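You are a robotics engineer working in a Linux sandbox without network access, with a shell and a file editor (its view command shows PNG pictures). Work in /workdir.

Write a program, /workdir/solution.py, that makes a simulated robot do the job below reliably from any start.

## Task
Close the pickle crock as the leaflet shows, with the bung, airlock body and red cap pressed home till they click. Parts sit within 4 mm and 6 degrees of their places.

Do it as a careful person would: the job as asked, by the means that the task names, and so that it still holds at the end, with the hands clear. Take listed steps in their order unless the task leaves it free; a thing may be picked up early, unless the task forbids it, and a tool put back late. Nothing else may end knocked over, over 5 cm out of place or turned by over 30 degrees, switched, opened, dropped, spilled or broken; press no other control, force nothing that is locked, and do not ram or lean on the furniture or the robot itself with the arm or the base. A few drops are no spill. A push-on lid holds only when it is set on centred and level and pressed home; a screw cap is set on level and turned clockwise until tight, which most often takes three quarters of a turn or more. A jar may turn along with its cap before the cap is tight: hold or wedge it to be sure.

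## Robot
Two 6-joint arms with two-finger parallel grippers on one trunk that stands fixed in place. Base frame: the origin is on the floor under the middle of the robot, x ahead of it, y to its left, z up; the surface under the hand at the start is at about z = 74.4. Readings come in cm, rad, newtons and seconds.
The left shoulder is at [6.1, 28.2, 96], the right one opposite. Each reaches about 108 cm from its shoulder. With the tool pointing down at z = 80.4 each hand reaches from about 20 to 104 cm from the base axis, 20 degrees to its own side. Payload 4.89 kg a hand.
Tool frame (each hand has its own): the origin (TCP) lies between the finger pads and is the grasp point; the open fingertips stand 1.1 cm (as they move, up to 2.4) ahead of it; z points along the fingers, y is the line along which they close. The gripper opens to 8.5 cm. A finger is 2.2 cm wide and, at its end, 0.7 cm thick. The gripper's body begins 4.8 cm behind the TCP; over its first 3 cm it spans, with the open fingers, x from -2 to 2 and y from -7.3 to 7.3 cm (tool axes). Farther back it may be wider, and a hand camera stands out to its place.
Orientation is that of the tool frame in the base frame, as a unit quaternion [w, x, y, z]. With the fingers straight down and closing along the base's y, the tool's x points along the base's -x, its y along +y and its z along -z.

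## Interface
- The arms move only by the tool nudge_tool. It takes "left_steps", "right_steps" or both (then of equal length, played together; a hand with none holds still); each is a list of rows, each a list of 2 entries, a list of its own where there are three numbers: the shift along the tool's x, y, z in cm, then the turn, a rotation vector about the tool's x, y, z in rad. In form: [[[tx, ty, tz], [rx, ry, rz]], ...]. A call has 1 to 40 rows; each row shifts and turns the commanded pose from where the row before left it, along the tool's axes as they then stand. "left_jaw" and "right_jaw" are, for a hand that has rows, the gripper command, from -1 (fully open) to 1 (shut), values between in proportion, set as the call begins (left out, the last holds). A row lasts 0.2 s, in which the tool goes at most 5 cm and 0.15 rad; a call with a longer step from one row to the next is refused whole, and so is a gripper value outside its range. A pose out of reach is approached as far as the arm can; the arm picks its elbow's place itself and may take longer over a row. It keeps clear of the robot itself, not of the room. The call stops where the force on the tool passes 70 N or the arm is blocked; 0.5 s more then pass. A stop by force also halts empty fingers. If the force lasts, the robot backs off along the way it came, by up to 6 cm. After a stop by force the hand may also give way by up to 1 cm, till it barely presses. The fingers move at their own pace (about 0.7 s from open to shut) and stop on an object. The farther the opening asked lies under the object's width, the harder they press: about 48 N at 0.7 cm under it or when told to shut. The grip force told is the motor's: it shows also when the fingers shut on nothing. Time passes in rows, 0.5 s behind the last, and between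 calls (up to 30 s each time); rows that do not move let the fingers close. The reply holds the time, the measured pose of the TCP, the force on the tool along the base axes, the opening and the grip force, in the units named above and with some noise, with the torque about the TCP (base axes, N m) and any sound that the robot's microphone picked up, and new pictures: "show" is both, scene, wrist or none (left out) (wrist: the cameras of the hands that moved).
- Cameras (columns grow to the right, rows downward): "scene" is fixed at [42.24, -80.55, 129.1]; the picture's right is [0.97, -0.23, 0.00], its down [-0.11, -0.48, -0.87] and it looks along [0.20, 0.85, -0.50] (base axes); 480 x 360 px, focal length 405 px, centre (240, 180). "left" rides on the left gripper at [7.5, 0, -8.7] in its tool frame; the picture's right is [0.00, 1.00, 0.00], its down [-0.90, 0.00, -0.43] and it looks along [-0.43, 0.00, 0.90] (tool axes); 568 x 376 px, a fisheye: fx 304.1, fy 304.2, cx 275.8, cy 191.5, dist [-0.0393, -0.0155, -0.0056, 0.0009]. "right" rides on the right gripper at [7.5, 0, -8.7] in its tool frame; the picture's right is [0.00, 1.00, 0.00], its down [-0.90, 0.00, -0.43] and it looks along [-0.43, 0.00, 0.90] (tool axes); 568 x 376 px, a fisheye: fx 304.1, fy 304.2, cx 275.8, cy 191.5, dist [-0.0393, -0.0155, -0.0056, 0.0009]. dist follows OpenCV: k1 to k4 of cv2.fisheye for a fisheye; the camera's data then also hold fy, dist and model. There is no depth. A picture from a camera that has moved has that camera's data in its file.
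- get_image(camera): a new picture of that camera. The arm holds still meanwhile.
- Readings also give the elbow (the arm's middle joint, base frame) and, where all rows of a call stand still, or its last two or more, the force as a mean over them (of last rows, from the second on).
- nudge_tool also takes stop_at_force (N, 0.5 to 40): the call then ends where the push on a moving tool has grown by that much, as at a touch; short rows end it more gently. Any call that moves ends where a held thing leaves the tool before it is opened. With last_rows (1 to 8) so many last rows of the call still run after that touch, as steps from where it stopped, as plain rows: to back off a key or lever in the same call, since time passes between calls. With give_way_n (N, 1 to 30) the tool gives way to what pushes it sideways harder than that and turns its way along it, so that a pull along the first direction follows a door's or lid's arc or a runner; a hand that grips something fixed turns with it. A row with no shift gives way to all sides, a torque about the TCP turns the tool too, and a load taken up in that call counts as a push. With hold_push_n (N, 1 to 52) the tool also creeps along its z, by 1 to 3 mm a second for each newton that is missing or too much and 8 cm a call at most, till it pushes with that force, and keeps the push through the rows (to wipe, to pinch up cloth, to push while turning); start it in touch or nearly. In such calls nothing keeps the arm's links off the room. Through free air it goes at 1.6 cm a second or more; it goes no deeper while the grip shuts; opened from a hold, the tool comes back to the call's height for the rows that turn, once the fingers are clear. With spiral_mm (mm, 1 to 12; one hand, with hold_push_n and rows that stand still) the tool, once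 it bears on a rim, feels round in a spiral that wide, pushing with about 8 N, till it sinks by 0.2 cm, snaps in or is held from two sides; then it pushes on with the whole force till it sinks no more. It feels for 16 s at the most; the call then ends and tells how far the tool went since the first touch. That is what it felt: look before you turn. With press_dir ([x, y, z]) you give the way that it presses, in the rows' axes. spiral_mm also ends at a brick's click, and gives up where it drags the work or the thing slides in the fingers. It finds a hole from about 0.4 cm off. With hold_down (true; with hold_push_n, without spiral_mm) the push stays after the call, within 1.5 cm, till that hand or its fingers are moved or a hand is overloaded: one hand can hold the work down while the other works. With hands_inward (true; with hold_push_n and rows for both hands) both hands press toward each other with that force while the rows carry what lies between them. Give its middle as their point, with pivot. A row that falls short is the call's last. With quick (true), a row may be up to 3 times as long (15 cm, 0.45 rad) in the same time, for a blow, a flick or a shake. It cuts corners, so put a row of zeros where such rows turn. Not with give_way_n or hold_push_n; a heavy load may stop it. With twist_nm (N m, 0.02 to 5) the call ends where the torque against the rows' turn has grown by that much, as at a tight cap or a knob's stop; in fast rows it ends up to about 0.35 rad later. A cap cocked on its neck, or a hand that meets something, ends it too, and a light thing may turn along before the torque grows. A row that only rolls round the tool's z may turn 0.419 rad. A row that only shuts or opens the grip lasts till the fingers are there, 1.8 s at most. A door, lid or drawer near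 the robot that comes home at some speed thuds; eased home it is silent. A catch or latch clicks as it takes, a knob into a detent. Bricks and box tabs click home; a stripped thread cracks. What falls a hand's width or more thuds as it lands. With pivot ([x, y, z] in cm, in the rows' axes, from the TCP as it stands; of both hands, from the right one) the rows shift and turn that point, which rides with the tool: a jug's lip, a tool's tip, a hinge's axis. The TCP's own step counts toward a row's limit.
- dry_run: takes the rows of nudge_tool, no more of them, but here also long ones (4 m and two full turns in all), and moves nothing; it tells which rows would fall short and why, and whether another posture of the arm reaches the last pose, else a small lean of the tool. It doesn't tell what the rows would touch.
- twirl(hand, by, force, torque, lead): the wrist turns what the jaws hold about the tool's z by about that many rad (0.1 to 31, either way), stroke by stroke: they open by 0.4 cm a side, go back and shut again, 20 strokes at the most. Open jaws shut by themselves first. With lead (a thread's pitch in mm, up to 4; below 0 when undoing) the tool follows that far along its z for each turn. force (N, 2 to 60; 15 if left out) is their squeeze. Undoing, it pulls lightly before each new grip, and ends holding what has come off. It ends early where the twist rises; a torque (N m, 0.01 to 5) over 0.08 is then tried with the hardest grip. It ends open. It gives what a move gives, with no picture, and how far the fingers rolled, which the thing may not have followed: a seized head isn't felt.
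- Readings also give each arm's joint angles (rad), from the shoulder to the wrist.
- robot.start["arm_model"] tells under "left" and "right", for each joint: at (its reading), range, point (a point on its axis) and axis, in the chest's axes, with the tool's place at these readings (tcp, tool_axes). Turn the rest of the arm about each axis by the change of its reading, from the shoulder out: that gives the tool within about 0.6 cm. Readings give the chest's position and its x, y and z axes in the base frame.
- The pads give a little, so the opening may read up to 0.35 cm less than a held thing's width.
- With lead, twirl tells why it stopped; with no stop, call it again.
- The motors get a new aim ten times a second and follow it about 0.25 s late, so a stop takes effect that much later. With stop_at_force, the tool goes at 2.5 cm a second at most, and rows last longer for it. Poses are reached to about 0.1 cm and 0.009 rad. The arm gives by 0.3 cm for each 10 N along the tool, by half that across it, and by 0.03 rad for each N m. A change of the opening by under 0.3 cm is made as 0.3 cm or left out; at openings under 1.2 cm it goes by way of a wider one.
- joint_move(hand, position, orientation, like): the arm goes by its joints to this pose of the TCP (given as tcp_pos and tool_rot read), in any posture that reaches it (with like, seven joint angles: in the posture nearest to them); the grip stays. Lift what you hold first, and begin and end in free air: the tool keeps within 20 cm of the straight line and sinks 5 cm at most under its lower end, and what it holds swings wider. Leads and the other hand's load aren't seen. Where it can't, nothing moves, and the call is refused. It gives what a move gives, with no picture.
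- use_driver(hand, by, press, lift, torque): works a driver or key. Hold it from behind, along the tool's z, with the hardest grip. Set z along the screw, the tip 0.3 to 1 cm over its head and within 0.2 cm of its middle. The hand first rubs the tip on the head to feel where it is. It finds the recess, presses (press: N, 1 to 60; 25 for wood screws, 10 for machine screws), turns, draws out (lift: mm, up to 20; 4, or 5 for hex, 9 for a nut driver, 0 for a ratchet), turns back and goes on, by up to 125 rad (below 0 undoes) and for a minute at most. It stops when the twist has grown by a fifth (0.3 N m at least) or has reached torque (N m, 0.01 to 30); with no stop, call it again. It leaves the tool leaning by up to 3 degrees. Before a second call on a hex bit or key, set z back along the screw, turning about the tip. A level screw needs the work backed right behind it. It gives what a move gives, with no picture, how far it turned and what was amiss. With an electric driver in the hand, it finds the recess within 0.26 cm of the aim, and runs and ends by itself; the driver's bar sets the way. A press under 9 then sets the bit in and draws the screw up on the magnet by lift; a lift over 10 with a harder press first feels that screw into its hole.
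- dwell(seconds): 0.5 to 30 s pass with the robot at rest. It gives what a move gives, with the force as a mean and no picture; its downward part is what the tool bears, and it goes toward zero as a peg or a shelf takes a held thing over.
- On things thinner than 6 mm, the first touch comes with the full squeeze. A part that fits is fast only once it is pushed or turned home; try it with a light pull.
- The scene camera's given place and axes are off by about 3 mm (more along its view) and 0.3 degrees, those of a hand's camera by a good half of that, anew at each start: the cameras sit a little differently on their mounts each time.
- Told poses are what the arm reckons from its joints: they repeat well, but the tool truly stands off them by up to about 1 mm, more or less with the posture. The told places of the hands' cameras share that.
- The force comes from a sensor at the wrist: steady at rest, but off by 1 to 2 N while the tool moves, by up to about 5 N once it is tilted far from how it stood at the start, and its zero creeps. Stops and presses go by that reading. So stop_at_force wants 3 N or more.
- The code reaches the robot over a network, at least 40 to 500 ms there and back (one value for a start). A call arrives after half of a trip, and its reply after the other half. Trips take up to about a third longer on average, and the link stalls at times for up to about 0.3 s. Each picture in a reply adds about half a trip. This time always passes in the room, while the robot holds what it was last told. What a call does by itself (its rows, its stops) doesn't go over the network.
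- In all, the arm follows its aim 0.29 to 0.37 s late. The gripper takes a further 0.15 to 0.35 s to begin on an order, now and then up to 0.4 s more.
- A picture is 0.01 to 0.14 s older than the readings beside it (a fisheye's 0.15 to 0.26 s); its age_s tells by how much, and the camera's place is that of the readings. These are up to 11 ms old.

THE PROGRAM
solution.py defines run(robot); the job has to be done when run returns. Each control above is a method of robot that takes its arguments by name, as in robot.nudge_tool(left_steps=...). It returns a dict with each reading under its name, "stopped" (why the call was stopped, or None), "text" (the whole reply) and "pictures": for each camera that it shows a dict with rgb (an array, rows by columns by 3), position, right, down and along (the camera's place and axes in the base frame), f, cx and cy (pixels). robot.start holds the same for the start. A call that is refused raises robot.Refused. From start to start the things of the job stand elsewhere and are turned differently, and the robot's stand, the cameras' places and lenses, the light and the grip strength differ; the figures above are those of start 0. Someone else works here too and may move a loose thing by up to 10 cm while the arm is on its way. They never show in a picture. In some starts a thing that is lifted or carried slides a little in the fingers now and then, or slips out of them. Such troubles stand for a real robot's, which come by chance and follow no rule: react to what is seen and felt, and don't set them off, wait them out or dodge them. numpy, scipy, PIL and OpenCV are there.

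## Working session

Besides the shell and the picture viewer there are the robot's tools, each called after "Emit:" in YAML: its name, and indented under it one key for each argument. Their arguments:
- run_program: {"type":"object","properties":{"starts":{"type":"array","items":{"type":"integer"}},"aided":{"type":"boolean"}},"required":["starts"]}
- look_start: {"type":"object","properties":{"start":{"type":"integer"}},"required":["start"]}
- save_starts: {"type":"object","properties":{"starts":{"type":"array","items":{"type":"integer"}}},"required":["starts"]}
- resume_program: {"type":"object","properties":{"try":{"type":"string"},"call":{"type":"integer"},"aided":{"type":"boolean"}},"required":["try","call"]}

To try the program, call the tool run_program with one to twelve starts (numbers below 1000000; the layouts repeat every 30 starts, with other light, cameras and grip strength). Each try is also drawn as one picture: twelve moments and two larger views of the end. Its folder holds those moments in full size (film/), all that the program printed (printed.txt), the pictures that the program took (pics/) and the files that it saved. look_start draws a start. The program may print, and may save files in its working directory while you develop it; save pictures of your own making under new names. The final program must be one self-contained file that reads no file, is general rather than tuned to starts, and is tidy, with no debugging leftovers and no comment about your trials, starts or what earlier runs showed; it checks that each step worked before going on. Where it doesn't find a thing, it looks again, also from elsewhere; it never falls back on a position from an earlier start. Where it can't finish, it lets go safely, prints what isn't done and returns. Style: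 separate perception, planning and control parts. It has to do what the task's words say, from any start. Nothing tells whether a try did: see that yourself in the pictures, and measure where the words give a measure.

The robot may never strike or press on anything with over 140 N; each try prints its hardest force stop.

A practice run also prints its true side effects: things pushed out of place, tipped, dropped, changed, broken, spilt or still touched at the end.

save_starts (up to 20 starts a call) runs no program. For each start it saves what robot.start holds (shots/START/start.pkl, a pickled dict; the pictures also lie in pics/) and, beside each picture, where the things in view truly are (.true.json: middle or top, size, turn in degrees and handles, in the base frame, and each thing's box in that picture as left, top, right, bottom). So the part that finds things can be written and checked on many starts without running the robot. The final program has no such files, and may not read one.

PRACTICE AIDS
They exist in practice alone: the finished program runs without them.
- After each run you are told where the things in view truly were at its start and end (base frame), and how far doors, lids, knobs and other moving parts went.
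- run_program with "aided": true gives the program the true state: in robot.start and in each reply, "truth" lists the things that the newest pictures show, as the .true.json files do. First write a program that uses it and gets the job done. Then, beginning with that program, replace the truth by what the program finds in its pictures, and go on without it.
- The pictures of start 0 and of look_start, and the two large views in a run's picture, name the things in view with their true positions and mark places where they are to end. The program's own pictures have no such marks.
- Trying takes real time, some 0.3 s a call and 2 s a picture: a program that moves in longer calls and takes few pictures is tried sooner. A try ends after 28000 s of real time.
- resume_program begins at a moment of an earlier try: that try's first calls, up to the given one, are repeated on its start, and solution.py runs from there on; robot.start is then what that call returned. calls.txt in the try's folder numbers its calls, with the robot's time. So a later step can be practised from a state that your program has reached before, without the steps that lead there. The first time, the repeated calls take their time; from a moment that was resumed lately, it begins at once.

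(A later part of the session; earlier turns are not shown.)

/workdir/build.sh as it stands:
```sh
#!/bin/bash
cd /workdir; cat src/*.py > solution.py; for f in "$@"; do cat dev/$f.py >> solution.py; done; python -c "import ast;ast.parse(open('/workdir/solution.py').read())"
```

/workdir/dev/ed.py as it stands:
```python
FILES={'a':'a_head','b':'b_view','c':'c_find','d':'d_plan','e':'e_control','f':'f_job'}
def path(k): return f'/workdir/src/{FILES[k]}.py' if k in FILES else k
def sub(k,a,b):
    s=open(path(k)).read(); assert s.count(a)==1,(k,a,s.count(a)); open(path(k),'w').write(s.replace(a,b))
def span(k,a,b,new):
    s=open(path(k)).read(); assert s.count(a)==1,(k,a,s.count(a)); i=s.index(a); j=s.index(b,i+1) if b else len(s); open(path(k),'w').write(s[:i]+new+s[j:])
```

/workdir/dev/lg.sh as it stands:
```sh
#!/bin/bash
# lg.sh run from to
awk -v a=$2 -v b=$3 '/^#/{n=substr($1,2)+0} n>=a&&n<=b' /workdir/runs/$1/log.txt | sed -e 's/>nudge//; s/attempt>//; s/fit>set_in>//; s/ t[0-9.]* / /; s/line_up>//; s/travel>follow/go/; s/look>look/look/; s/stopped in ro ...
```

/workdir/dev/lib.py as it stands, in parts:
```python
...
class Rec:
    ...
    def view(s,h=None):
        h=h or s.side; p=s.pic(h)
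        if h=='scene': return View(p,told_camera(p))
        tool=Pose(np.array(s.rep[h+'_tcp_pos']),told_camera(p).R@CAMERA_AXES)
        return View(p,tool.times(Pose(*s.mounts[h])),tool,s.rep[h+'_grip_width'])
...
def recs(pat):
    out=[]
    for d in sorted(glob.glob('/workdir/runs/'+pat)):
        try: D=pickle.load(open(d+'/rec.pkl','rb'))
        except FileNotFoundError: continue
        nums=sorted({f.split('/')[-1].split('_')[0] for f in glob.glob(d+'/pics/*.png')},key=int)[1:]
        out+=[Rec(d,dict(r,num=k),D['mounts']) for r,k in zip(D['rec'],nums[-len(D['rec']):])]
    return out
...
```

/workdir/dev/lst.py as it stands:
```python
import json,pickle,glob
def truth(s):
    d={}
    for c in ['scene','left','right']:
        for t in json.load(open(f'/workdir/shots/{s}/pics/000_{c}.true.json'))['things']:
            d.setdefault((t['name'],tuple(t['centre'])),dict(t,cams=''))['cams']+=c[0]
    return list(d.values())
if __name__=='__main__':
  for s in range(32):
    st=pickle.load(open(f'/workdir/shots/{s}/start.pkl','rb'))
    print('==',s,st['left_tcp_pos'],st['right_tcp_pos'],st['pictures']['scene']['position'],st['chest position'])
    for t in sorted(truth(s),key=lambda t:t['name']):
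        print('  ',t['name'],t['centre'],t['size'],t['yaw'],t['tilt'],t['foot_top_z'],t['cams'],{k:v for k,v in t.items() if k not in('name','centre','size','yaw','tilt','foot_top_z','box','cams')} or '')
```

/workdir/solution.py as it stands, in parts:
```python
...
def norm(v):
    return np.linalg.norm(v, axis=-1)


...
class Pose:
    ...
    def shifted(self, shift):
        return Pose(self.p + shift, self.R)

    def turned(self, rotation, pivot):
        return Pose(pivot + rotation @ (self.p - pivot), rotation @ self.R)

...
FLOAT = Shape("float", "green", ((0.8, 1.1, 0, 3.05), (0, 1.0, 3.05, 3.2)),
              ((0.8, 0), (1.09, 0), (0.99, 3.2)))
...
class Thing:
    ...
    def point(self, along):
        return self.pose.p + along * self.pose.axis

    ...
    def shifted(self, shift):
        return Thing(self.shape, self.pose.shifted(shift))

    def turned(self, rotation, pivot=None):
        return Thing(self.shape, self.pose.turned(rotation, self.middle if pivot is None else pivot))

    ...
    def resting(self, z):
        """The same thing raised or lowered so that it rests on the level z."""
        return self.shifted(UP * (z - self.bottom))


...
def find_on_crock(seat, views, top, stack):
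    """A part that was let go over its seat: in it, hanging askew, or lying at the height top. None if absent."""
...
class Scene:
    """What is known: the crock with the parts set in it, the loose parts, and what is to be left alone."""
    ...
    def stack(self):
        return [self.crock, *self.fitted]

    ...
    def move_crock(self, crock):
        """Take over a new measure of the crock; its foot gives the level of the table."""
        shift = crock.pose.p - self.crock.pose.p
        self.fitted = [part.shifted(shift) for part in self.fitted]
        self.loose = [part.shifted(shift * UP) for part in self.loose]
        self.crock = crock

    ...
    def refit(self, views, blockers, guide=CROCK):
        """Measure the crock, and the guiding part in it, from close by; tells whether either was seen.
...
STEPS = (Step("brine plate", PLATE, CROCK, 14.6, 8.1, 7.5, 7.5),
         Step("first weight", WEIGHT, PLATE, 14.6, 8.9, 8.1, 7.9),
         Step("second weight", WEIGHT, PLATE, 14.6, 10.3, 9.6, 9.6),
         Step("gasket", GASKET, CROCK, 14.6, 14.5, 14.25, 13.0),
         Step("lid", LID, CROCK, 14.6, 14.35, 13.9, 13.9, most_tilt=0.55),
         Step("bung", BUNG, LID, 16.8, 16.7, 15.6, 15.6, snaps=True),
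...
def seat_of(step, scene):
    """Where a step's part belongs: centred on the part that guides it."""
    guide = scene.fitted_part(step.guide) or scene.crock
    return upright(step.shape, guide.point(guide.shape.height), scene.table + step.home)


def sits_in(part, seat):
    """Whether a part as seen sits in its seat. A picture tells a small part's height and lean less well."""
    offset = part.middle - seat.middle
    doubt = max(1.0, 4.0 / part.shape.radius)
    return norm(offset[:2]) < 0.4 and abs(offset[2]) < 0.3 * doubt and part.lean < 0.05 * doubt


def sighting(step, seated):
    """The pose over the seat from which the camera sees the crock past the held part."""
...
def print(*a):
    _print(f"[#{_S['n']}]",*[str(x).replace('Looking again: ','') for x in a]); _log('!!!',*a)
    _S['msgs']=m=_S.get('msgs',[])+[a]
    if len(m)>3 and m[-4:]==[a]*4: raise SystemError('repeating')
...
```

Emit:
run_program:
  starts: [720015,720016,720017,720018,720019,720020,720021,720022,720023,720025,720026,720028]

```text
start 720015: the program ran to its end; ended at 519 s after 200 calls; force stops 0; side effects: none; picture: runs/035_start720015/film.png
truly, at the start (base frame, cm): pickle crock middle [70.1, -23.1, 81.5], turned -99.0 degrees; brine plate middle [57.8, -2.6, 76.7], turned 159.0 degrees; crock weight middle [63.6, 14.9, 75.0], turned -147.0 degrees; crock weight middle [78.0, 7.0, 75.0], turned 88.0 degrees; crock gasket middle [84.3, -7.8, 74.6], turned -99.0 degrees; crock lid middle [78.0, -45.6, 75.6], turned -94.0 degrees; airlock float middle [56.8, -32.7, 75.8], turned 8.0 degrees; rubber bung middle [49.6, -22.4, 75.4], turned -118.0 degrees; airlock body middle [48.0, -32.1, 76.0], turned -168.0 degrees; airlock cap middle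 [36.2, -39.0, 74.9], turned 115.0 degrees; airlock holder middle [63.0, -53.8, 75.4], turned -103.0 degrees
truly, at the end (base frame, cm): pickle crock middle [70.1, -23.1, 81.5], turned -99.0 degrees; crock weight middle [70.4, -23.2, 84.7], turned 61.0 degrees; crock gasket middle [70.1, -23.0, 87.6], turned -98.0 degrees; crock lid middle [70.2, -23.2, 89.5], turned -79.0 degrees; airlock float middle [70.2, -23.2, 95.1], turned 8.0 degrees; rubber bung middle [70.2, -23.2, 91.0], turned -133.0 degrees; airlock body middle [70.2, -23.2, 93.9], turned -167.0 degrees; airlock cap middle [70.2, -23.2, 97.3], turned 130.0 degrees
[#24] the weight is no longer where it was seen.
[#200] The crock is closed.

start 720016: the program ran to its end; ended at 409 s after 178 calls; force stops 0; side effects: none; picture: runs/035_start720016/film.png
truly, at the start (base frame, cm): pickle crock middle [61.5, 8.4, 80.9], turned -115.0 degrees; brine plate middle [83.2, 5.2, 76.1], turned -90.0 degrees; crock weight middle [63.1, 31.6, 74.4], turned -51.0 degrees; crock weight middle [90.2, 31.5, 74.4], turned 77.0 degrees; crock gasket middle [84.1, 19.9, 74.0], turned -97.0 degrees; crock lid middle [74.1, -12.5, 75.0], turned -8.0 degrees; airlock float middle [51.4, -7.4, 75.2], turned 145.0 degrees; rubber bung middle [40.0, -19.3, 74.8], turned 15.0 degrees; airlock body middle [57.1, -27.7, 75.3], turned -49.0 degrees; airlock cap middle [60.3, -10.3, 74.3], turned -54.0 degrees; airlock holder middle [68.2, -29.5, 74.8], turned -96.0 degrees
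truly, at the end (base frame, cm): pickle crock middle [61.6, 8.4, 80.9], turned -115.0 degrees; brine plate middle [61.5, 8.2, 83.6], turned 31.0 degrees; crock weight middle [61.5, 8.2, 84.1], turned 47.0 degrees; crock lid middle [61.6, 8.4, 88.9], turned 6.0 degrees; airlock float middle [61.6, 8.3, 94.5], turned 148.0 degrees; rubber bung middle [61.6, 8.4, 90.4], turned 30.0 degrees; airlock body middle [61.6, 8.4, 93.3], turned -136.0 degrees; airlock cap middle [61.6, 8.4, 96.7], turned -39.0 degrees
[#7] the brine plate is no longer where it was seen.
[#178] The crock is closed.

start 720017: the program ran to its end; ended at 483 s after 201 calls; force stops 0; side effects: none; picture: runs/035_start720017/film.png
truly, at the start (base frame, cm): pickle crock middle [63.4, -0.7, 82.1], turned 170.0 degrees; brine plate middle [54.2, 21.6, 77.3], turned 55.0 degrees; crock weight middle [83.7, 18.3, 75.6], turned 14.0 degrees; crock weight middle [82.5, 30.0, 75.6], turned 54.0 degrees; crock gasket middle [79.7, -1.6, 75.2], turned 84.0 degrees; crock lid middle [70.1, -23.8, 76.2], turned -95.0 degrees; airlock float middle [62.6, -11.9, 76.4], turned 98.0 degrees; rubber bung middle [45.7, -24.4, 76.0], turned -16.0 degrees; airlock body middle [84.6, -16.5, 76.5], turned -24.0 degrees; airlock cap middle [80.5, -34.3, 75.5], turned -164.0 degrees; airlock holder middle [64.4, -41.2, 76.0], turned -98.0 degrees
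truly, at the end (base frame, cm): pickle crock middle [63.4, -0.7, 82.1], turned 170.0 degrees; brine plate middle [63.3, -0.7, 84.8], turned 41.0 degrees; crock weight middle [63.4, -0.7, 83.6], turned -15.0 degrees; crock weight middle [63.3, -0.7, 85.3], turned 20.0 degrees; crock gasket middle [63.4, -0.5, 88.2], turned 82.0 degrees; crock lid middle [63.5, -0.7, 90.1], turned -65.0 degrees; airlock float middle [63.6, -0.7, 95.7], turned 110.0 degrees; rubber bung middle [63.5, -0.7, 91.6], turned 15.0 degrees; airlock body middle [63.5, -0.7, 94.5], turned -135.0 degrees; airlock cap middle [63.5, -0.7, 97.9], turned -135.0 degrees
[#201] The crock is closed.

start 720018: the program ran to its end; ended at 415 s after 179 calls; force stops 0; side effects: none; picture: runs/035_start720018/film.png
truly, at the start (base frame, cm): pickle crock middle [74.2, 13.8, 81.3], turned 97.0 degrees; brine plate middle [52.4, 15.6, 76.5], turned -75.0 degrees; crock weight middle [62.8, 55.9, 74.8], turned 113.0 degrees; crock weight middle [57.3, 36.4, 74.8], turned 1.0 degrees; crock gasket middle [71.5, 40.1, 74.4], turned -6.0 degrees; crock lid middle [83.5, -1.2, 75.4], turned -81.0 degrees; airlock float middle [65.3, -17.3, 75.6], turned 11.0 degrees; rubber bung middle [61.9, 18.1, 75.2], turned 21.0 degrees; airlock body middle [88.0, -15.3, 75.8], turned -10.0 degrees; airlock cap middle [52.6, -1.7, 74.7], turned 31.0 degrees; airlock holder middle [75.6, -15.6, 75.2], turned -81.0 degrees
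truly, at the end (base frame, cm): pickle crock middle [74.2, 13.8, 81.3], turned 97.0 degrees; crock gasket middle [74.1, 13.8, 87.4], turned -21.0 degrees; crock lid middle [74.2, 13.9, 89.3], turned -81.0 degrees; airlock float middle [74.2, 13.8, 94.9], turned 29.0 degrees; rubber bung middle [74.2, 13.9, 90.9], turned 66.0 degrees; airlock body middle [74.2, 13.9, 93.7], turned -136.0 degrees; airlock cap middle [74.2, 13.9, 97.1], turned 46.0 degrees
[#179] The crock is closed.

start 720019: the program ran to its end; ended at 404 s after 180 calls; force stops 0; side effects: none; picture: runs/035_start720019/film.png
truly, at the start (base frame, cm): pickle crock middle [80.6, -2.8, 82.3], turned -93.0 degrees; brine plate middle [75.0, 18.0, 77.5], turned -144.0 degrees; crock weight middle [52.3, 17.3, 75.8], turned 6.0 degrees; crock weight middle [75.2, 35.1, 75.8], turned -101.0 degrees; crock gasket middle [91.8, 14.5, 75.4], turned -11.0 degrees; crock lid middle [94.4, -22.7, 76.4], turned -91.0 degrees; airlock float middle [53.2, -17.2, 76.6], turned 58.0 degrees; rubber bung middle [60.3, -9.1, 76.2], turned -136.0 degrees; airlock body middle [61.1, -17.9, 76.7], turned -167.0 degrees; airlock cap middle [75.6, -19.1, 75.7], turned -27.0 degrees; airlock holder middle [80.5, -33.9, 76.2], turned -90.0 degrees
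truly, at the end (base frame, cm): pickle crock middle [80.7, -2.8, 82.3], turned -93.0 degrees; crock lid middle [80.8, -2.7, 90.3], turned -76.0 degrees; airlock float middle [80.8, -2.8, 95.9], turned 58.0 degrees; rubber bung middle [80.8, -2.7, 91.8], turned 134.0 degrees; airlock body middle [80.8, -2.7, 94.7], turned -152.0 degrees; airlock cap middle [80.8, -2.7, 98.1], turned -27.0 degrees
[#88] the bung is no longer where it was seen.
[#180] The crock is closed.

start 720020: the program ran to its end; ended at 396 s after 174 calls; force stops 0; side effects: none; picture: runs/035_start720020/film.png
truly, at the start (base frame, cm): pickle crock middle [67.0, 4.4, 81.3], turned 104.0 degrees; brine plate middle [50.7, 24.6, 76.5], turned -22.0 degrees; crock weight middle [63.6, 29.5, 74.8], turned -85.0 degrees; crock weight middle [52.4, 38.2, 74.8], turned -174.0 degrees; crock gasket middle [79.5, 34.2, 74.4], turned 5.0 degrees; crock lid middle [72.2, -16.9, 75.4], turned -81.0 degrees; airlock float middle [57.5, -14.7, 75.6], turned 9.0 degrees; rubber bung middle [45.2, 1.1, 75.2], turned 47.0 degrees; airlock body middle [49.9, -34.3, 75.7], turned -43.0 degrees; airlock cap middle [43.7, -19.1, 74.7], turned -154.0 degrees; airlock holder middle [61.3, -30.8, 75.2], turned -95.0 degrees
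truly, at the end (base frame, cm): pickle crock middle [67.0, 4.4, 81.3], turned 104.0 degrees; crock lid middle [67.0, 4.3, 89.3], turned -66.0 degrees; airlock float middle [67.0, 4.4, 94.9], turned 22.0 degrees; rubber bung middle [67.0, 4.3, 90.8], turned 61.0 degrees; airlock body middle [67.0, 4.3, 93.7], turned -136.0 degrees; airlock cap middle [67.0, 4.3, 97.1], turned -139.0 degrees; airlock holder middle [61.3, -30.8, 75.2], turned -95.0 degrees
[#7] the brine plate is no longer where it was seen.
[#174] The crock is closed.

start 720021: the program ran to its end; ended at 539 s after 204 calls; force stops 0; side effects: none; picture: runs/035_start720021/film.png
truly, at the start (base frame, cm): pickle crock middle [74.9, 10.6, 81.9], turned -105.0 degrees; brine plate middle [68.6, 28.7, 77.1], turned -121.0 degrees; crock weight middle [52.6, 30.8, 75.4], turned 20.0 degrees; crock weight middle [95.4, 40.8, 75.4], turned 43.0 degrees; crock gasket middle [85.1, 27.3, 75.0], turned -93.0 degrees; crock lid middle [84.3, -10.1, 76.0], turned -30.0 degrees; airlock float middle [57.3, -25.5, 76.2], turned 115.0 degrees; rubber bung middle [70.7, -12.0, 75.8], turned -46.0 degrees; airlock body middle [63.0, -18.7, 76.3], turned 67.0 degrees; airlock cap middle [49.4, -0.5, 75.3], turned 104.0 degrees; airlock holder middle [71.7, -22.7, 75.8], turned -95.0 degrees
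truly, at the end (base frame, cm): pickle crock middle [74.9, 10.6, 81.9], turned -105.0 degrees; crock gasket middle [74.9, 10.5, 88.0], turned -110.0 degrees; crock lid middle [75.0, 10.6, 89.9], turned -120.0 degrees; airlock float middle [75.0, 10.6, 95.5], turned 144.0 degrees; rubber bung middle [75.0, 10.6, 91.4], turned -30.0 degrees; airlock body middle [75.0, 10.6, 94.3], turned -137.0 degrees; airlock cap middle [75.0, 10.6, 97.7], turned 120.0 degrees
[#60] the gasket slipped out of the fingers.
[#155] the float is no longer where it was seen.
[#181] the float does not sit right.
[#204] The crock is closed.

start 720022: the program ran to its end; ended at 517 s after 218 calls; force stops 0; side effects: none; picture: runs/035_start720022/film.png
truly, at the start (base frame, cm): pickle crock middle [64.1, 12.2, 82.2], turned -99.0 degrees; brine plate middle [52.5, 28.2, 77.4], turned 100.0 degrees; crock weight middle [84.1, 52.6, 75.8], turned -25.0 degrees; crock weight middle [71.6, 49.9, 75.8], turned 76.0 degrees; crock gasket middle [82.9, 35.4, 75.4], turned 1.0 degrees; crock lid middle [91.4, 13.2, 76.4], turned -64.0 degrees; airlock float middle [69.9, 27.5, 76.5], turned -107.0 degrees; rubber bung middle [96.2, -2.0, 76.2], turned -2.0 degrees; airlock body middle [79.1, 3.6, 76.7], turned -172.0 degrees; airlock cap middle [55.1, -6.9, 75.6], turned -18.0 degrees; airlock holder middle [83.6, -4.9, 76.1], turned -77.0 degrees
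truly, at the end (base frame, cm): pickle crock middle [64.1, 12.2, 82.2], turned -99.0 degrees; crock lid middle [64.0, 12.1, 90.3], turned -64.0 degrees; airlock float middle [64.1, 12.1, 95.9], turned -110.0 degrees; rubber bung middle [64.0, 12.1, 91.8], turned 14.0 degrees; airlock body middle [64.0, 12.1, 94.7], turned -136.0 degrees; airlock cap middle [64.0, 12.1, 98.1], turned -2.0 degrees
[#156] the fingers did not get hold of the float.
[#218] The crock is closed.

start 720023: the program ran to its end; ended at 587 s after 198 calls; force stops 0; side effects: none; picture: runs/035_start720023/film.png
truly, at the start (base frame, cm): pickle crock middle [75.5, 1.8, 81.0], turned 78.0 degrees; brine plate middle [56.3, 21.4, 76.2], turned -97.0 degrees; crock weight middle [45.3, 10.3, 74.5], turned 20.0 degrees; crock weight middle [85.7, 34.6, 74.5], turned -120.0 degrees; crock gasket middle [82.3, 20.9, 74.1], turned -77.0 degrees; crock lid middle [78.5, -20.1, 75.1], turned -104.0 degrees; airlock float middle [53.8, -3.8, 75.3], turned 127.0 degrees; rubber bung middle [60.1, 0.8, 74.9], turned -98.0 degrees; airlock body middle [66.3, -17.5, 75.4], turned 47.0 degrees; airlock cap middle [52.2, -27.4, 74.4], turned 53.0 degrees; airlock holder middle [64.5, -27.6, 74.9], turned -101.0 degrees
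truly, at the end (base frame, cm): pickle crock middle [75.5, 1.8, 81.0], turned 78.0 degrees; brine plate middle [75.4, 1.6, 83.7], turned -98.0 degrees; crock weight middle [75.4, 1.5, 84.2], turned -140.0 degrees; crock gasket middle [75.5, 1.9, 87.1], turned -92.0 degrees; crock lid middle [75.6, 1.7, 89.0], turned -77.0 degrees; airlock float middle [75.7, 1.7, 94.6], turned 130.0 degrees; rubber bung middle [75.6, 1.7, 90.5], turned -112.0 degrees; airlock body middle [75.6, 1.7, 93.4], turned -136.0 degrees; airlock cap middle [75.6, 1.7, 96.8], turned 79.0 degrees
[#23] the weight is no longer where it was seen.
[#89] the lid slipped out of the fingers.
[#198] The crock is closed.

start 720025: the program ran to its end; ended at 418 s after 169 calls; force stops 0; side effects: none; picture: runs/035_start720025/film.png
truly, at the start (base frame, cm): pickle crock middle [77.3, -2.4, 80.6], turned -6.0 degrees; brine plate middle [59.8, 8.7, 75.8], turned 120.0 degrees; crock weight middle [67.7, 36.5, 74.2], turned -34.0 degrees; crock weight middle [88.9, 34.3, 74.2], turned -83.0 degrees; crock gasket middle [87.9, 20.1, 73.8], turned -6.0 degrees; crock lid middle [92.1, -20.5, 74.8], turned -88.0 degrees; airlock float middle [95.1, -36.7, 74.9], turned -45.0 degrees; rubber bung middle [69.8, -26.1, 74.6], turned 82.0 degrees; airlock body middle [51.8, -22.3, 75.1], turned -60.0 degrees; airlock cap middle [80.0, -25.3, 74.0], turned -123.0 degrees; airlock holder middle [78.4, -33.6, 74.5], turned -90.0 degrees
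truly, at the end (base frame, cm): pickle crock middle [77.4, -2.4, 80.6], turned -6.0 degrees; brine plate middle [77.5, -2.3, 83.3], turned 150.0 degrees; crock weight middle [77.5, -2.3, 83.9], turned -76.0 degrees; crock weight middle [77.5, -2.3, 82.2], turned -113.0 degrees; crock gasket middle [77.4, -2.2, 86.8], turned -20.0 degrees; crock lid middle [77.4, -2.4, 88.7], turned -73.0 degrees; airlock float middle [77.3, -2.4, 94.3], turned -29.0 degrees; rubber bung middle [77.4, -2.4, 90.2], turned 96.0 degrees; airlock body middle [77.4, -2.4, 93.1], turned -150.0 degrees; airlock cap middle [77.4, -2.4, 96.5], turned 176.0 degrees
[#169] The crock is closed.

start 720026: the program ran to its end; ended at 559 s after 197 calls; force stops 0; side effects: none; picture: runs/035_start720026/film.png
truly, at the start (base frame, cm): pickle crock middle [76.9, 3.6, 80.7], turned -168.0 degrees; brine plate middle [52.8, 18.9, 75.9], turned -2.0 degrees; crock weight middle [62.2, 45.8, 74.2], turned -4.0 degrees; crock weight middle [70.2, 20.9, 74.2], turned -174.0 degrees; crock gasket middle [83.8, 29.0, 73.8], turned -111.0 degrees; crock lid middle [75.4, -17.8, 74.8], turned 7.0 degrees; airlock float middle [60.7, -40.5, 75.0], turned 174.0 degrees; rubber bung middle [60.1, 0.0, 74.6], turned 66.0 degrees; airlock body middle [92.7, -8.0, 75.1], turned 7.0 degrees; airlock cap middle [50.2, -10.6, 74.1], turned -62.0 degrees; airlock holder middle [74.5, -31.1, 74.6], turned -90.0 degrees
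truly, at the end (base frame, cm): pickle crock middle [76.9, 3.6, 80.7], turned -168.0 degrees; brine plate middle [77.0, 3.6, 83.4], turned -1.0 degrees; crock weight middle [77.0, 3.6, 82.2], turned -34.0 degrees; crock weight middle [77.0, 3.6, 83.9], turned -175.0 degrees; crock gasket middle [76.9, 3.7, 86.8], turned -126.0 degrees; crock lid middle [77.0, 3.7, 88.7], turned -23.0 degrees; airlock float middle [76.9, 3.6, 94.3], turned -142.0 degrees; rubber bung middle [77.0, 3.7, 90.2], turned 66.0 degrees; airlock body middle [77.0, 3.7, 93.1], turned -136.0 degrees; airlock cap middle [77.0, 3.7, 96.5], turned -47.0 degrees
[#27] the fingers met something on their way to the weight.
[#197] The crock is closed.

start 720028: the program ran to its end; ended at 460 s after 199 calls; force stops 0; side effects: none; picture: runs/035_start720028/film.png
truly, at the start (base frame, cm): pickle crock middle [70.3, 9.7, 81.5], turned -83.0 degrees; brine plate middle [51.2, 22.2, 76.7], turned 128.0 degrees; crock weight middle [65.3, 24.6, 75.1], turned -19.0 degrees; crock weight middle [52.5, 37.6, 75.1], turned -150.0 degrees; crock gasket middle [71.9, 41.4, 74.7], turned 33.0 degrees; crock lid middle [78.5, -7.5, 75.7], turned 97.0 degrees; airlock float middle [57.0, 11.5, 75.8], turned -50.0 degrees; rubber bung middle [82.2, 11.6, 75.5], turned -34.0 degrees; airlock body middle [87.9, -27.6, 76.0], turned -51.0 degrees; airlock cap middle [63.2, -11.3, 74.9], turned -96.0 degrees; airlock holder middle [77.9, -20.1, 75.4], turned -80.0 degrees
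truly, at the end (base frame, cm): pickle crock middle [70.3, 9.7, 81.5], turned -83.0 degrees; crock gasket middle [70.3, 9.8, 87.7], turned 4.0 degrees; crock lid middle [70.3, 9.7, 89.6], turned 113.0 degrees; airlock float middle [70.3, 9.7, 95.1], turned -49.0 degrees; rubber bung middle [70.4, 9.7, 91.1], turned -16.0 degrees; airlock body middle [70.4, 9.7, 93.9], turned -135.0 degrees; airlock cap middle [70.4, 9.7, 97.4], turned -81.0 degrees
[#199] The crock is closed.
```

```bash
cd /workdir/dev && ./lg.sh 035_start720021 174 186 170; echo =====; ./lg.sh 035_start720023 87 106 150 | grep -v survey
```

```text
#174 l move n1 [75.05, 10.61, 104.14] F [-0.3, 0.0, 0.5] w 2.24 33.3 foot[ 0.1 -0.02 25.02]
#175 l lower n4 [75.03, 10.61, 103.01] F [-0.3, 0.1, 0.3] w 2.24 33.8 foot[ 0.08 -0.02 23.89]
#176 l lower n15 [75.05, 10.6, 100.31] F [-0.5, -0.4, 1.2] w 2.24 33.0 TOUCH10 foot[ 0.05 -0.04 21.19]
#177 l lower n8 [75.05, 10.6, 100.31] F [-0.3, -0.4, 1.3] w 2.24 32.9 TOUCH3 foot[ 0.05 -0.04 21.19]
#178 l fit>let_go n2 [75.05, 10.61, 100.31] F [-0.4, 0.0, 0.6] w 3.13 0.2 
#179 l fit>rise n6 [75.04, 10.61, 105.91] F [0.1, -0.2, -0.4] w 3.13 0.0 
#180 l fit>follow n1 [75.0, 10.59, 105.96] F [-0.2, -0.3, 0.0] w 8.48 0.0 
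#181 l fit>look n2 [75.0, 10.59, 105.96] F [-0.1, 0.0, 0.1] w 8.48 0.1 
 near crock@[74.95 10.63 81.84] lean0 moved[ 0.02 -0.01 0. ] sc0.55
 on_crock float@[74.55 10.61 95.62] lean11 off[-0.47 0.01 0.19] sc0.36 col0.98
!!! Looking again: the float does not sit right.
#182 l again>look_at>go n3 [75.03, 10.59, 109.5] F [-0.1, 0.2, -0.4] w 8.48 0.1 
#183 l again>look_at>look n2 [75.03, 10.58, 109.5] F [-0.2, 0.2, 0.0] w 8.48 0.0 
#184 l again>look_at>go n14 [75.04, 10.59, 109.53] F [-0.1, 0.1, 0.3] w 8.48 0.0 
#185 l again>look_at>look n2 [75.04, 10.59, 109.53] F [-0.1, -0.2, 0.3] w 8.48 0.1 
 near crock@[74.9 10.64 81.84] lean0 moved[-0.05 0.02 0. ] sc0.57
 on_crock float@[74.92 10.57 95.37] lean0 off[-0.05 -0.04 -0.07] sc0.30 col0.99
 near float@[74.91 10.57 95.44] lean0 moved[-0.06 -0.04 0. ] sc0.30
#186 l pick>go n17 [49.45, -0.6, 82.43] F [0.2, 0.1, 0.9] w 5.88 0.1 
=====
#87 r pick>take n4 [78.52, -20.13, 76.85] F [-1.0, 0.4, 0.3] w 4.07 55.4 
#88 r pick>rise n6 [78.5, -20.16, 82.2] F [0.1, 0.3, -3.7] w 4.07 56.1 
#89 r go n10 [78.55, -20.12, 94.5] F [0.0, -0.1, -0.3] w 3.35 0.1 stopped in row 4 (right hand): the held thing left the tool; the commanded pose is n
!!! Looking again: the lid slipped out of the fingers.
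#90 r again>look_at>go n9 [75.45, 1.76, 103.09] F [-0.7, 0.2, 0.1] w 8.53 0.0 
#91 r again>look_at>look n2 [75.45, 1.76, 103.07] F [-0.4, 0.0, 0.2] w 8.53 0.1 
#92 r again>look_at>go n14 [75.46, 1.74, 103.04] F [-0.5, -0.1, 0.0] w 8.53 0.0 
#93 r again>look_at>look n2 [75.46, 1.75, 103.04] F [-0.4, -0.1, -0.4] w 8.53 0.1 
 near crock@[75.53 1.74 80.93] lean0 moved[ 0.06 -0.06 0. ] sc0.47
 on_crock None 
 astray None
#94 r again>park>go n17 [34.95, -38.99, 109.7] F [-0.3, -0.1, -0.2] w 8.53 0.2 
 read_scene table 73.63 crock[75.5 1.8]; plate[75.3 1.6]; eight[75.3 1.7]; eight[75.4 1.5]; asket[75.5 1.9]; lid[ 78.4 -20.3]; d cap[ 52.2 -27.5]; flo
#100 r inspect>look_at>go n20 [80.0, -20.55, 84.34] F [-0.2, 0.0, 0.0] w 8.53 0.2 
#101 r inspect>look_at>look n2 [80.0, -20.56, 84.34] F [-0.2, 0.0, 0.3] w 8.53 0.1 
#102 r inspect>look_at>go n14 [78.44, -22.01, 84.38] F [-0.2, 0.5, 0.1] w 8.53 0.1 
#103 r inspect>look_at>look n2 [78.44, -22.01, 84.39] F [-0.1, 0.6, -0.2] w 8.53 0.0 
 closely lid@[ 78.44 -20.31 75.08] lean0 sc0.50
#104 r pick>go n15 [78.49, -20.43, 82.37] F [-0.3, -0.3, 0.0] w 5.8 0.0 
#105 r pick>look n2 [78.48, -20.43, 82.38] F [-0.5, -0.2, 0.0] w 5.8 0.0 
 near lid@[ 78.46 -20.3 75.08] lean0 moved[0.02 0.01 0. ] sc0.57
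#106 r pick>move n1 [78.47, -20.44, 80.86] F [-0.4, 0.1, 0.0] w 5.8 0.0 
```

```bash
cd /workdir/dev && cat > /tmp/p.py <<'E'
from ed import *
sub('d','''    """Whether a part as seen sits in its seat. A picture tells a small part's height and lean less well."""
''','''    """Whether a part as seen sits in its seat.

    A picture tells a small part's height and lean less well. The float is judged by its top, as no more of it shows.
    """
    if part.shape is FLOAT:
        part = part.turned(seat.pose.R @ part.pose.R.T, part.point(FLOAT.height))
''')
E
./py; cat > /tmp/p.py <<'E'
from lib import *
rng=np.random.default_rng(0); n=bad=0; worst=np.zeros(2)
for pat in ('035_*','034_*'):
  R=recs(pat)
  for a,r in zip(R,R[1:]):
    if a.held and a.held.shape is FLOAT and not r.held and a.d==r.d and len(r.stack)==8 and 'scene' in r.rep['pictures']:
        st=STEPS[7]; v=r.view()
        if norm((v.tool.p-r.stack[0].middle)[:2])>8: continue
        for k in range(8):
            sc=Scene(r.stack[0],list(r.stack[1:]),[],[]); sc.move_crock(sc.crock.shifted(rng.normal(size=3)*[.05,.05,.1]*(k>0)))
            sc.fitted=[t.shifted(rng.normal(size=3)*[.04,.04,0]*(k>0)) for t in sc.fitted]
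            sc.refit([v],[seat_of(st,sc)]); seat=seat_of(st,sc); p=find_on_crock(seat,[v],sc.table+st.clear,sc.stack); n+=1
            o=p.point(3.2)-seat.point(3.2); worst=np.maximum(worst,[norm(o[:2]),abs(o[2])])
            bad+=not sits_in(p,seat)
            if p.lean>.15: print(r.d[-6:],k,round(p.lean,2),o,sits_in(p,seat))
print(n,bad,worst,'float on the rim counts as seated:',sits_in(seat.resting(sc.table+st.clear),seat))
E
./py; cd ..; ./build.sh; python /tmp/u.py | grep -v "default never\|__init__"; awk 'length>120' solution.py | wc -l; md5sum solution.py
```

```text
720016 6 0.2 [-0.016 -0.137  0.159] True
720021 0 0.19 [-0.156  0.015  0.159] True
120 0 [0.226 0.159] float on the rim counts as seated: False
undefined {'refusal', 'mishap'}
[]
0
6060a81bad811619aa29a0f091fd2fe7  solution.py
```

Emit:
run_program:
  starts: [840000,840001,840002,840003,840005,840007,840009,840010,840012,840014,840024,840029]

```text
start 840000: the program ran to its end; ended at 499 s after 221 calls; force stops 0; side effects: none; picture: runs/036_start840000/film.png
truly, at the start (base frame, cm): pickle crock middle [63.6, 4.4, 82.1], turned 102.0 degrees; brine plate middle [66.0, 39.9, 77.3], turned -27.0 degrees; crock weight middle [46.6, 9.5, 75.7], turned -165.0 degrees; crock weight middle [44.4, 37.7, 75.7], turned 55.0 degrees; crock gasket middle [77.9, 25.5, 75.3], turned -81.0 degrees; crock lid middle [80.6, -10.4, 76.3], turned 19.0 degrees; airlock float middle [91.5, -20.3, 76.4], turned 44.0 degrees; rubber bung middle [76.2, 2.9, 76.1], turned 62.0 degrees; airlock body middle [52.7, -16.5, 76.6], turned -142.0 degrees; airlock cap middle [64.7, -33.0, 75.5], turned 16.0 degrees; airlock holder middle [77.9, -25.9, 76.0], turned -79.0 degrees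; crock leaflet middle [98.8, 21.1, 88.1], turned -78.0 degrees
truly, at the end (base frame, cm): pickle crock middle [63.6, 4.4, 82.1], turned 102.0 degrees; crock lid middle [63.8, 4.4, 90.2], turned 35.0 degrees; airlock float middle [63.9, 4.4, 95.8], turned -13.0 degrees; rubber bung middle [63.8, 4.4, 91.7], turned 45.0 degrees; airlock body middle [63.8, 4.4, 94.6], turned -136.0 degrees; airlock cap middle [63.8, 4.4, 98.0], turned 45.0 degrees
Looking again: the float slipped out of the fingers.
The crock is closed.

start 840001: the program ran to its end; ended at 366 s after 165 calls; force stops 0; side effects: none; picture: runs/036_start840001/film.png
truly, at the start (base frame, cm): pickle crock middle [82.8, 29.0, 80.9], turned -90.0 degrees; brine plate middle [59.7, 16.4, 76.1], turned 105.0 degrees; crock weight middle [66.3, 63.6, 74.4], turned 137.0 degrees; crock weight middle [48.3, 38.7, 74.4], turned -89.0 degrees; crock gasket middle [74.1, 48.8, 74.0], turned -75.0 degrees; crock lid middle [94.6, 12.2, 75.0], turned -70.0 degrees; airlock float middle [80.4, 5.4, 75.2], turned 178.0 degrees; rubber bung middle [95.1, 39.8, 74.8], turned -57.0 degrees; airlock body middle [72.4, 11.3, 75.3], turned -127.0 degrees; airlock cap middle [68.3, -11.1, 74.3], turned -180.0 degrees
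truly, at the end (base frame, cm): pickle crock middle [82.8, 28.9, 80.9], turned -90.0 degrees; crock gasket middle [82.7, 28.9, 87.0], turned -85.0 degrees; crock lid middle [82.8, 28.9, 88.9], turned -55.0 degrees; airlock float middle [82.8, 28.9, 94.5], turned -172.0 degrees; rubber bung middle [82.8, 28.9, 90.4], turned -43.0 degrees; airlock body middle [82.8, 28.9, 93.3], turned -166.0 degrees; airlock cap middle [82.8, 28.9, 96.7], turned -150.0 degrees
The crock is closed.

start 840002: the program ran to its end; ended at 451 s after 194 calls; force stops 0; side effects: none; picture: runs/036_start840002/film.png
truly, at the start (base frame, cm): pickle crock middle [75.6, -3.5, 80.4], turned -83.0 degrees; brine plate middle [59.5, 12.9, 75.6], turned -107.0 degrees; crock weight middle [53.2, 27.0, 73.9], turned 130.0 degrees; crock weight middle [95.1, 14.6, 73.9], turned -88.0 degrees; crock gasket middle [79.2, 21.6, 73.5], turned -120.0 degrees; crock lid middle [75.3, -22.6, 74.5], turned -99.0 degrees; airlock float middle [41.3, -15.9, 74.7], turned 136.0 degrees; rubber bung middle [51.1, 3.9, 74.3], turned 110.0 degrees; airlock body middle [76.4, -34.7, 74.8], turned -6.0 degrees; airlock cap middle [42.1, -33.6, 73.8], turned 19.0 degrees; airlock holder middle [63.4, -33.9, 74.3], turned -99.0 degrees; crock leaflet middle [98.5, -16.6, 86.3], turned -98.0 degrees
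truly, at the end (base frame, cm): pickle crock middle [75.6, -3.5, 80.4], turned -83.0 degrees; brine plate middle [75.7, -3.4, 83.1], turned -107.0 degrees; crock weight middle [75.7, -3.4, 83.6], turned 104.0 degrees; crock weight middle [75.7, -3.5, 81.9], turned -104.0 degrees; crock gasket middle [75.6, -3.3, 86.5], turned -135.0 degrees; crock lid middle [75.7, -3.5, 88.4], turned -84.0 degrees; airlock float middle [75.7, -3.5, 94.0], turned 131.0 degrees; rubber bung middle [75.7, -3.5, 89.9], turned 91.0 degrees; airlock body middle [75.7, -3.5, 92.8], turned -151.0 degrees; airlock cap middle [75.7, -3.5, 96.2], turned 50.0 degrees
The crock is closed.

start 840003: the program ran to its end; ended at 366 s after 171 calls; force stops 0; side effects: none; picture: runs/036_start840003/film.png
truly, at the start (base frame, cm): pickle crock middle [67.9, 0.3, 80.4], turned 163.0 degrees; brine plate middle [64.5, 21.0, 75.6], turned -135.0 degrees; crock weight middle [64.3, 35.4, 73.9], turned -16.0 degrees; crock weight middle [87.8, 39.3, 73.9], turned -133.0 degrees; crock gasket middle [84.6, 21.9, 73.5], turned 110.0 degrees; crock lid middle [90.6, -15.7, 74.5], turned -169.0 degrees; airlock float middle [54.0, -25.7, 74.7], turned -63.0 degrees; rubber bung middle [90.1, -27.1, 74.3], turned 69.0 degrees; airlock body middle [87.0, 3.9, 74.9], turned -160.0 degrees; airlock cap middle [51.3, -9.8, 73.8], turned 6.0 degrees; airlock holder middle [80.5, -28.8, 74.3], turned -88.0 degrees
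truly, at the end (base frame, cm): pickle crock middle [67.9, 0.3, 80.4], turned 163.0 degrees; brine plate middle [67.9, 0.2, 83.1], turned -165.0 degrees; crock weight middle [67.9, 0.2, 81.9], turned -45.0 degrees; crock weight middle [67.8, 0.2, 83.6], turned -178.0 degrees; crock gasket middle [67.9, 0.5, 86.5], turned 99.0 degrees; crock lid middle [68.0, 0.4, 88.4], turned -154.0 degrees; airlock float middle [68.0, 0.3, 94.0], turned -36.0 degrees; rubber bung middle [68.0, 0.4, 89.9], turned 99.0 degrees; airlock body middle [68.0, 0.4, 92.8], turned -137.0 degrees; airlock cap middle [68.0, 0.4, 96.2], turned 21.0 degrees
The crock is closed.

start 840005: the program ran to its end; ended at 423 s after 167 calls; force stops 0; side effects: none; picture: runs/036_start840005/film.png
truly, at the start (base frame, cm): pickle crock middle [66.2, -10.8, 81.8], turned 107.0 degrees; brine plate middle [67.1, 14.9, 77.0], turned -49.0 degrees; crock weight middle [58.0, 27.8, 75.4], turned 64.0 degrees; crock weight middle [70.0, 43.8, 75.4], turned 165.0 degrees; crock gasket middle [85.7, 27.6, 75.0], turned 25.0 degrees; crock lid middle [89.9, -15.3, 76.0], turned -79.0 degrees; airlock float middle [79.9, 14.0, 76.1], turned 107.0 degrees; rubber bung middle [62.0, -23.9, 75.8], turned 102.0 degrees; airlock body middle [92.7, -30.5, 76.3], turned 62.0 degrees; airlock cap middle [68.7, -42.8, 75.2], turned 116.0 degrees; airlock holder middle [82.1, -29.0, 75.7], turned -84.0 degrees
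truly, at the end (base frame, cm): pickle crock middle [66.2, -10.8, 81.8], turned 107.0 degrees; crock gasket middle [66.2, -10.6, 88.0], turned -4.0 degrees; crock lid middle [66.3, -10.9, 89.9], turned -79.0 degrees; airlock float middle [66.5, -10.9, 95.5], turned 86.0 degrees; rubber bung middle [66.3, -10.9, 91.4], turned 90.0 degrees; airlock body middle [66.3, -10.9, 94.3], turned -31.0 degrees; airlock cap middle [66.3, -10.9, 97.7], turned 147.0 degrees
The crock is closed.

start 840007: the program ran to its end; ended at 463 s after 193 calls; force stops 0; side effects: none; picture: runs/036_start840007/film.png
truly, at the start (base frame, cm): pickle crock middle [78.1, 20.7, 80.5], turned -77.0 degrees; brine plate middle [67.1, 39.6, 75.7], turned -74.0 degrees; crock weight middle [52.0, 27.1, 74.1], turned 78.0 degrees; crock weight middle [61.4, 52.8, 74.1], turned -139.0 degrees; crock gasket middle [82.7, 42.7, 73.7], turned 16.0 degrees; crock lid middle [88.0, 3.6, 74.7], turned -158.0 degrees; airlock float middle [58.2, 3.7, 74.8], turned -74.0 degrees; rubber bung middle [72.6, 31.3, 74.5], turned -167.0 degrees; airlock body middle [62.9, -13.4, 75.0], turned 157.0 degrees; airlock cap middle [65.9, 12.5, 73.9], turned 151.0 degrees
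truly, at the end (base frame, cm): pickle crock middle [78.1, 20.7, 80.5], turned -77.0 degrees; crock gasket middle [78.2, 20.8, 86.7], turned 1.0 degrees; crock lid middle [78.2, 20.7, 88.6], turned -142.0 degrees; airlock float middle [78.3, 20.7, 94.2], turned -44.0 degrees; rubber bung middle [78.2, 20.7, 90.1], turned -165.0 degrees; airlock body middle [78.2, 20.7, 93.0], turned -136.0 degrees; airlock cap middle [78.2, 20.7, 96.4], turned 75.0 degrees
The crock is closed.

start 840009: the program ran to its end; ended at 1088 s after 307 calls; force stops 0; side effects: none; picture: runs/036_start840009/film.png
truly, at the start (base frame, cm): pickle crock middle [71.6, 3.4, 81.0], turned 176.0 degrees; brine plate middle [49.8, 11.9, 76.2], turned 47.0 degrees; crock weight middle [49.9, 34.2, 74.6], turned 5.0 degrees; crock weight middle [77.9, 42.5, 74.6], turned 109.0 degrees; crock gasket middle [80.6, 20.8, 74.2], turned -86.0 degrees; crock lid middle [84.6, -14.5, 75.2], turned -88.0 degrees; airlock float middle [62.9, -25.7, 75.3], turned 79.0 degrees; rubber bung middle [83.8, 6.4, 75.0], turned 156.0 degrees; airlock body middle [54.4, -29.2, 75.5], turned 52.0 degrees; airlock cap middle [54.4, -0.4, 74.4], turned -46.0 degrees; airlock holder middle [72.5, -26.4, 74.9], turned -90.0 degrees
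truly, at the end (base frame, cm): pickle crock middle [71.6, 3.4, 81.0], turned 176.0 degrees; brine plate middle [70.6, 3.7, 83.4], turned 73.0 degrees; crock weight middle [49.9, 34.2, 74.6], turned 5.0 degrees; crock weight middle [77.9, 42.5, 74.6], turned 109.0 degrees; crock gasket middle [80.6, 20.8, 74.2], turned -86.0 degrees; crock lid middle [84.6, -14.5, 75.2], turned -88.0 degrees; airlock float middle [62.9, -25.7, 75.3], turned 79.0 degrees; rubber bung middle [83.8, 6.4, 75.0], turned 156.0 degrees; airlock body middle [54.4, -29.2, 75.5], turned 52.0 degrees; airlock cap middle [54.4, -0.4, 74.4], turned -46.0 degrees
Looking again: the brine plate slipped out of the fingers.
Looking again: the brine plate is no longer where it was seen.
Looking again: the brine plate is no longer where it was seen.
Looking again: the brine plate is no longer where it was seen.
Looking again: the brine plate is no longer where it was seen.
Looking again: the brine plate is no longer where it was seen.
Looking again: the brine plate is no longer where it was seen.
Looking again: the brine plate is no longer where it was seen.
Looking again: neither hand can take the brine plate where it lies.
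Looking again: the left hand did not get where it was sent (fell short).
Looking again: the brine plate is no longer where it was seen.
Looking again: neither hand can take the brine plate where it lies.
Looking again: the brine plate is no longer where it was seen.
Looking again: the brine plate is no longer where it was seen.
Not done: brine plate, first weight, second weight, gasket, lid, bung, airlock body, float, red cap.

start 840010: the program ran to its end; ended at 538 s after 218 calls; force stops 0; side effects: none; picture: runs/036_start840010/film.png
truly, at the start (base frame, cm): pickle crock middle [63.0, 14.2, 81.8], turned 108.0 degrees; brine plate middle [71.3, 33.1, 77.0], turned 92.0 degrees; crock weight middle [76.7, 49.5, 75.3], turned 62.0 degrees; crock weight middle [52.3, 42.5, 75.3], turned 161.0 degrees; crock gasket middle [87.0, 36.3, 74.9], turned -80.0 degrees; crock lid middle [85.8, 17.5, 75.9], turned 177.0 degrees; airlock float middle [72.1, 4.3, 76.1], turned 36.0 degrees; rubber bung middle [87.7, 0.5, 75.7], turned 18.0 degrees; airlock body middle [82.4, -23.9, 76.3], turned -164.0 degrees; airlock cap middle [100.7, -0.9, 75.2], turned -72.0 degrees
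truly, at the end (base frame, cm): pickle crock middle [63.0, 14.2, 81.8], turned 108.0 degrees; crock lid middle [63.1, 14.2, 89.8], turned 177.0 degrees; airlock float middle [63.1, 14.3, 95.4], turned -23.0 degrees; rubber bung middle [63.1, 14.2, 91.3], turned 32.0 degrees; airlock body middle [63.1, 14.2, 94.2], turned -121.0 degrees; airlock cap middle [63.1, 14.2, 97.6], turned 18.0 degrees
Looking again: the fingers did not get hold of the red cap.
The crock is closed.

start 840012: the program ran to its end; ended at 601 s after 225 calls; force stops 0; side effects: none; picture: runs/036_start840012/film.png
truly, at the start (base frame, cm): pickle crock middle [83.5, -18.2, 81.8], turned 78.0 degrees; brine plate middle [51.9, 11.3, 77.0], turned 36.0 degrees; crock weight middle [78.4, 18.7, 75.3], turned 166.0 degrees; crock weight middle [94.9, 13.8, 75.3], turned -125.0 degrees; crock gasket middle [78.9, 1.8, 74.9], turned -81.0 degrees; crock lid middle [81.5, -35.1, 75.9], turned -106.0 degrees; airlock float middle [70.5, -22.5, 76.1], turned -68.0 degrees; rubber bung middle [56.2, -25.8, 75.7], turned -177.0 degrees; airlock body middle [70.3, -12.2, 76.2], turned -45.0 degrees; airlock cap middle [44.2, -37.1, 75.2], turned 156.0 degrees; airlock holder middle [66.7, -44.3, 75.7], turned -105.0 degrees
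truly, at the end (base frame, cm): pickle crock middle [83.5, -18.2, 81.8], turned 78.0 degrees; crock weight middle [83.7, -18.2, 85.0], turned 151.0 degrees; crock gasket middle [83.5, -18.1, 87.9], turned -96.0 degrees; crock lid middle [83.6, -18.2, 89.8], turned -90.0 degrees; airlock float middle [83.6, -18.2, 95.4], turned -115.0 degrees; rubber bung middle [83.6, -18.2, 91.3], turned -162.0 degrees; airlock body middle [83.6, -18.2, 94.2], turned -150.0 degrees; airlock cap middle [83.6, -18.2, 97.6], turned -176.0 degrees
The crock is closed.

start 840014: the program ran to its end; ended at 516 s after 201 calls; force stops 0; side effects: none; picture: runs/036_start840014/film.png
truly, at the start (base frame, cm): pickle crock middle [53.1, 4.3, 82.0], turned -65.0 degrees; brine plate middle [61.4, 25.5, 77.2], turned -25.0 degrees; crock weight middle [57.3, 39.5, 75.6], turned -102.0 degrees; crock weight middle [68.2, 40.4, 75.6], turned -48.0 degrees; crock gasket middle [82.0, 17.1, 75.2], turned -70.0 degrees; crock lid middle [88.6, -18.3, 76.2], turned -170.0 degrees; airlock float middle [65.3, -15.1, 76.3], turned -87.0 degrees; rubber bung middle [91.7, 1.1, 76.0], turned -101.0 degrees; airlock body middle [78.7, 4.8, 76.5], turned 101.0 degrees; airlock cap middle [70.4, -7.9, 75.4], turned -32.0 degrees; airlock holder middle [77.2, -24.3, 75.9], turned -81.0 degrees
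truly, at the end (base frame, cm): pickle crock middle [53.1, 4.3, 82.0], turned -64.0 degrees; crock lid middle [53.2, 4.3, 90.1], turned -140.0 degrees; airlock float middle [53.2, 4.3, 95.6], turned -70.0 degrees; rubber bung middle [53.2, 4.3, 91.6], turned -178.0 degrees; airlock body middle [53.2, 4.3, 94.4], turned 14.0 degrees; airlock cap middle [53.2, 4.3, 97.8], turned -16.0 degrees
The crock is closed.

start 840024: the program ran to its end; ended at 433 s after 183 calls; force stops 0; side effects: none; picture: runs/036_start840024/film.png
truly, at the start (base frame, cm): pickle crock middle [83.5, 10.7, 81.8], turned 7.0 degrees; brine plate middle [72.1, 30.4, 77.0], turned -78.0 degrees; crock weight middle [77.0, 49.3, 75.4], turned 163.0 degrees; crock weight middle [93.2, 46.9, 75.4], turned -124.0 degrees; crock gasket middle [88.9, 32.1, 75.0], turned -77.0 degrees; crock lid middle [97.1, -4.5, 76.0], turned -172.0 degrees; airlock float middle [83.5, -3.6, 76.1], turned -54.0 degrees; rubber bung middle [102.8, 11.2, 75.8], turned -156.0 degrees; airlock body middle [64.4, 15.5, 76.3], turned 76.0 degrees; airlock cap middle [76.1, -9.4, 75.2], turned -126.0 degrees
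truly, at the end (base frame, cm): pickle crock middle [83.5, 10.6, 81.8], turned 7.0 degrees; crock gasket middle [83.6, 10.8, 88.0], turned -92.0 degrees; crock lid middle [83.5, 10.5, 89.9], turned -157.0 degrees; airlock float middle [83.6, 10.5, 95.4], turned -115.0 degrees; rubber bung middle [83.5, 10.5, 91.4], turned -143.0 degrees; airlock body middle [83.5, 10.5, 94.2], turned 88.0 degrees; airlock cap middle [83.5, 10.5, 97.6], turned -110.0 degrees
The crock is closed.

start 840029: the program ran to its end; ended at 552 s after 218 calls; force stops 0; side effects: none; picture: runs/036_start840029/film.png
truly, at the start (base frame, cm): pickle crock middle [74.2, -6.4, 81.0], turned 17.0 degrees; brine plate middle [53.4, -1.4, 76.2], turned -147.0 degrees; crock weight middle [59.4, 14.1, 74.6], turned -88.0 degrees; crock weight middle [59.8, 38.4, 74.6], turned -82.0 degrees; crock gasket middle [78.0, 12.0, 74.2], turned -89.0 degrees; crock lid middle [84.4, -23.2, 75.2], turned -88.0 degrees; airlock float middle [89.0, -10.4, 75.3], turned -88.0 degrees; rubber bung middle [59.0, -44.6, 75.0], turned -67.0 degrees; airlock body middle [58.9, -13.6, 75.5], turned 24.0 degrees; airlock cap middle [63.4, -27.7, 74.4], turned 85.0 degrees
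truly, at the end (base frame, cm): pickle crock middle [74.2, -6.4, 81.0], turned 17.0 degrees; crock lid middle [74.3, -6.4, 89.1], turned -70.0 degrees; airlock float middle [74.1, -6.5, 94.6], turned 169.0 degrees; rubber bung middle [74.3, -6.4, 90.6], turned -26.0 degrees; airlock body middle [74.3, -6.4, 93.4], turned -150.0 degrees; airlock cap middle [74.3, -6.4, 96.9], turned 99.0 degrees
Looking again: the brine plate slipped out of the fingers.
Looking again: the weight slipped out of the fingers.
Looking again: the bung is no longer where it was seen.
The crock is closed.
```

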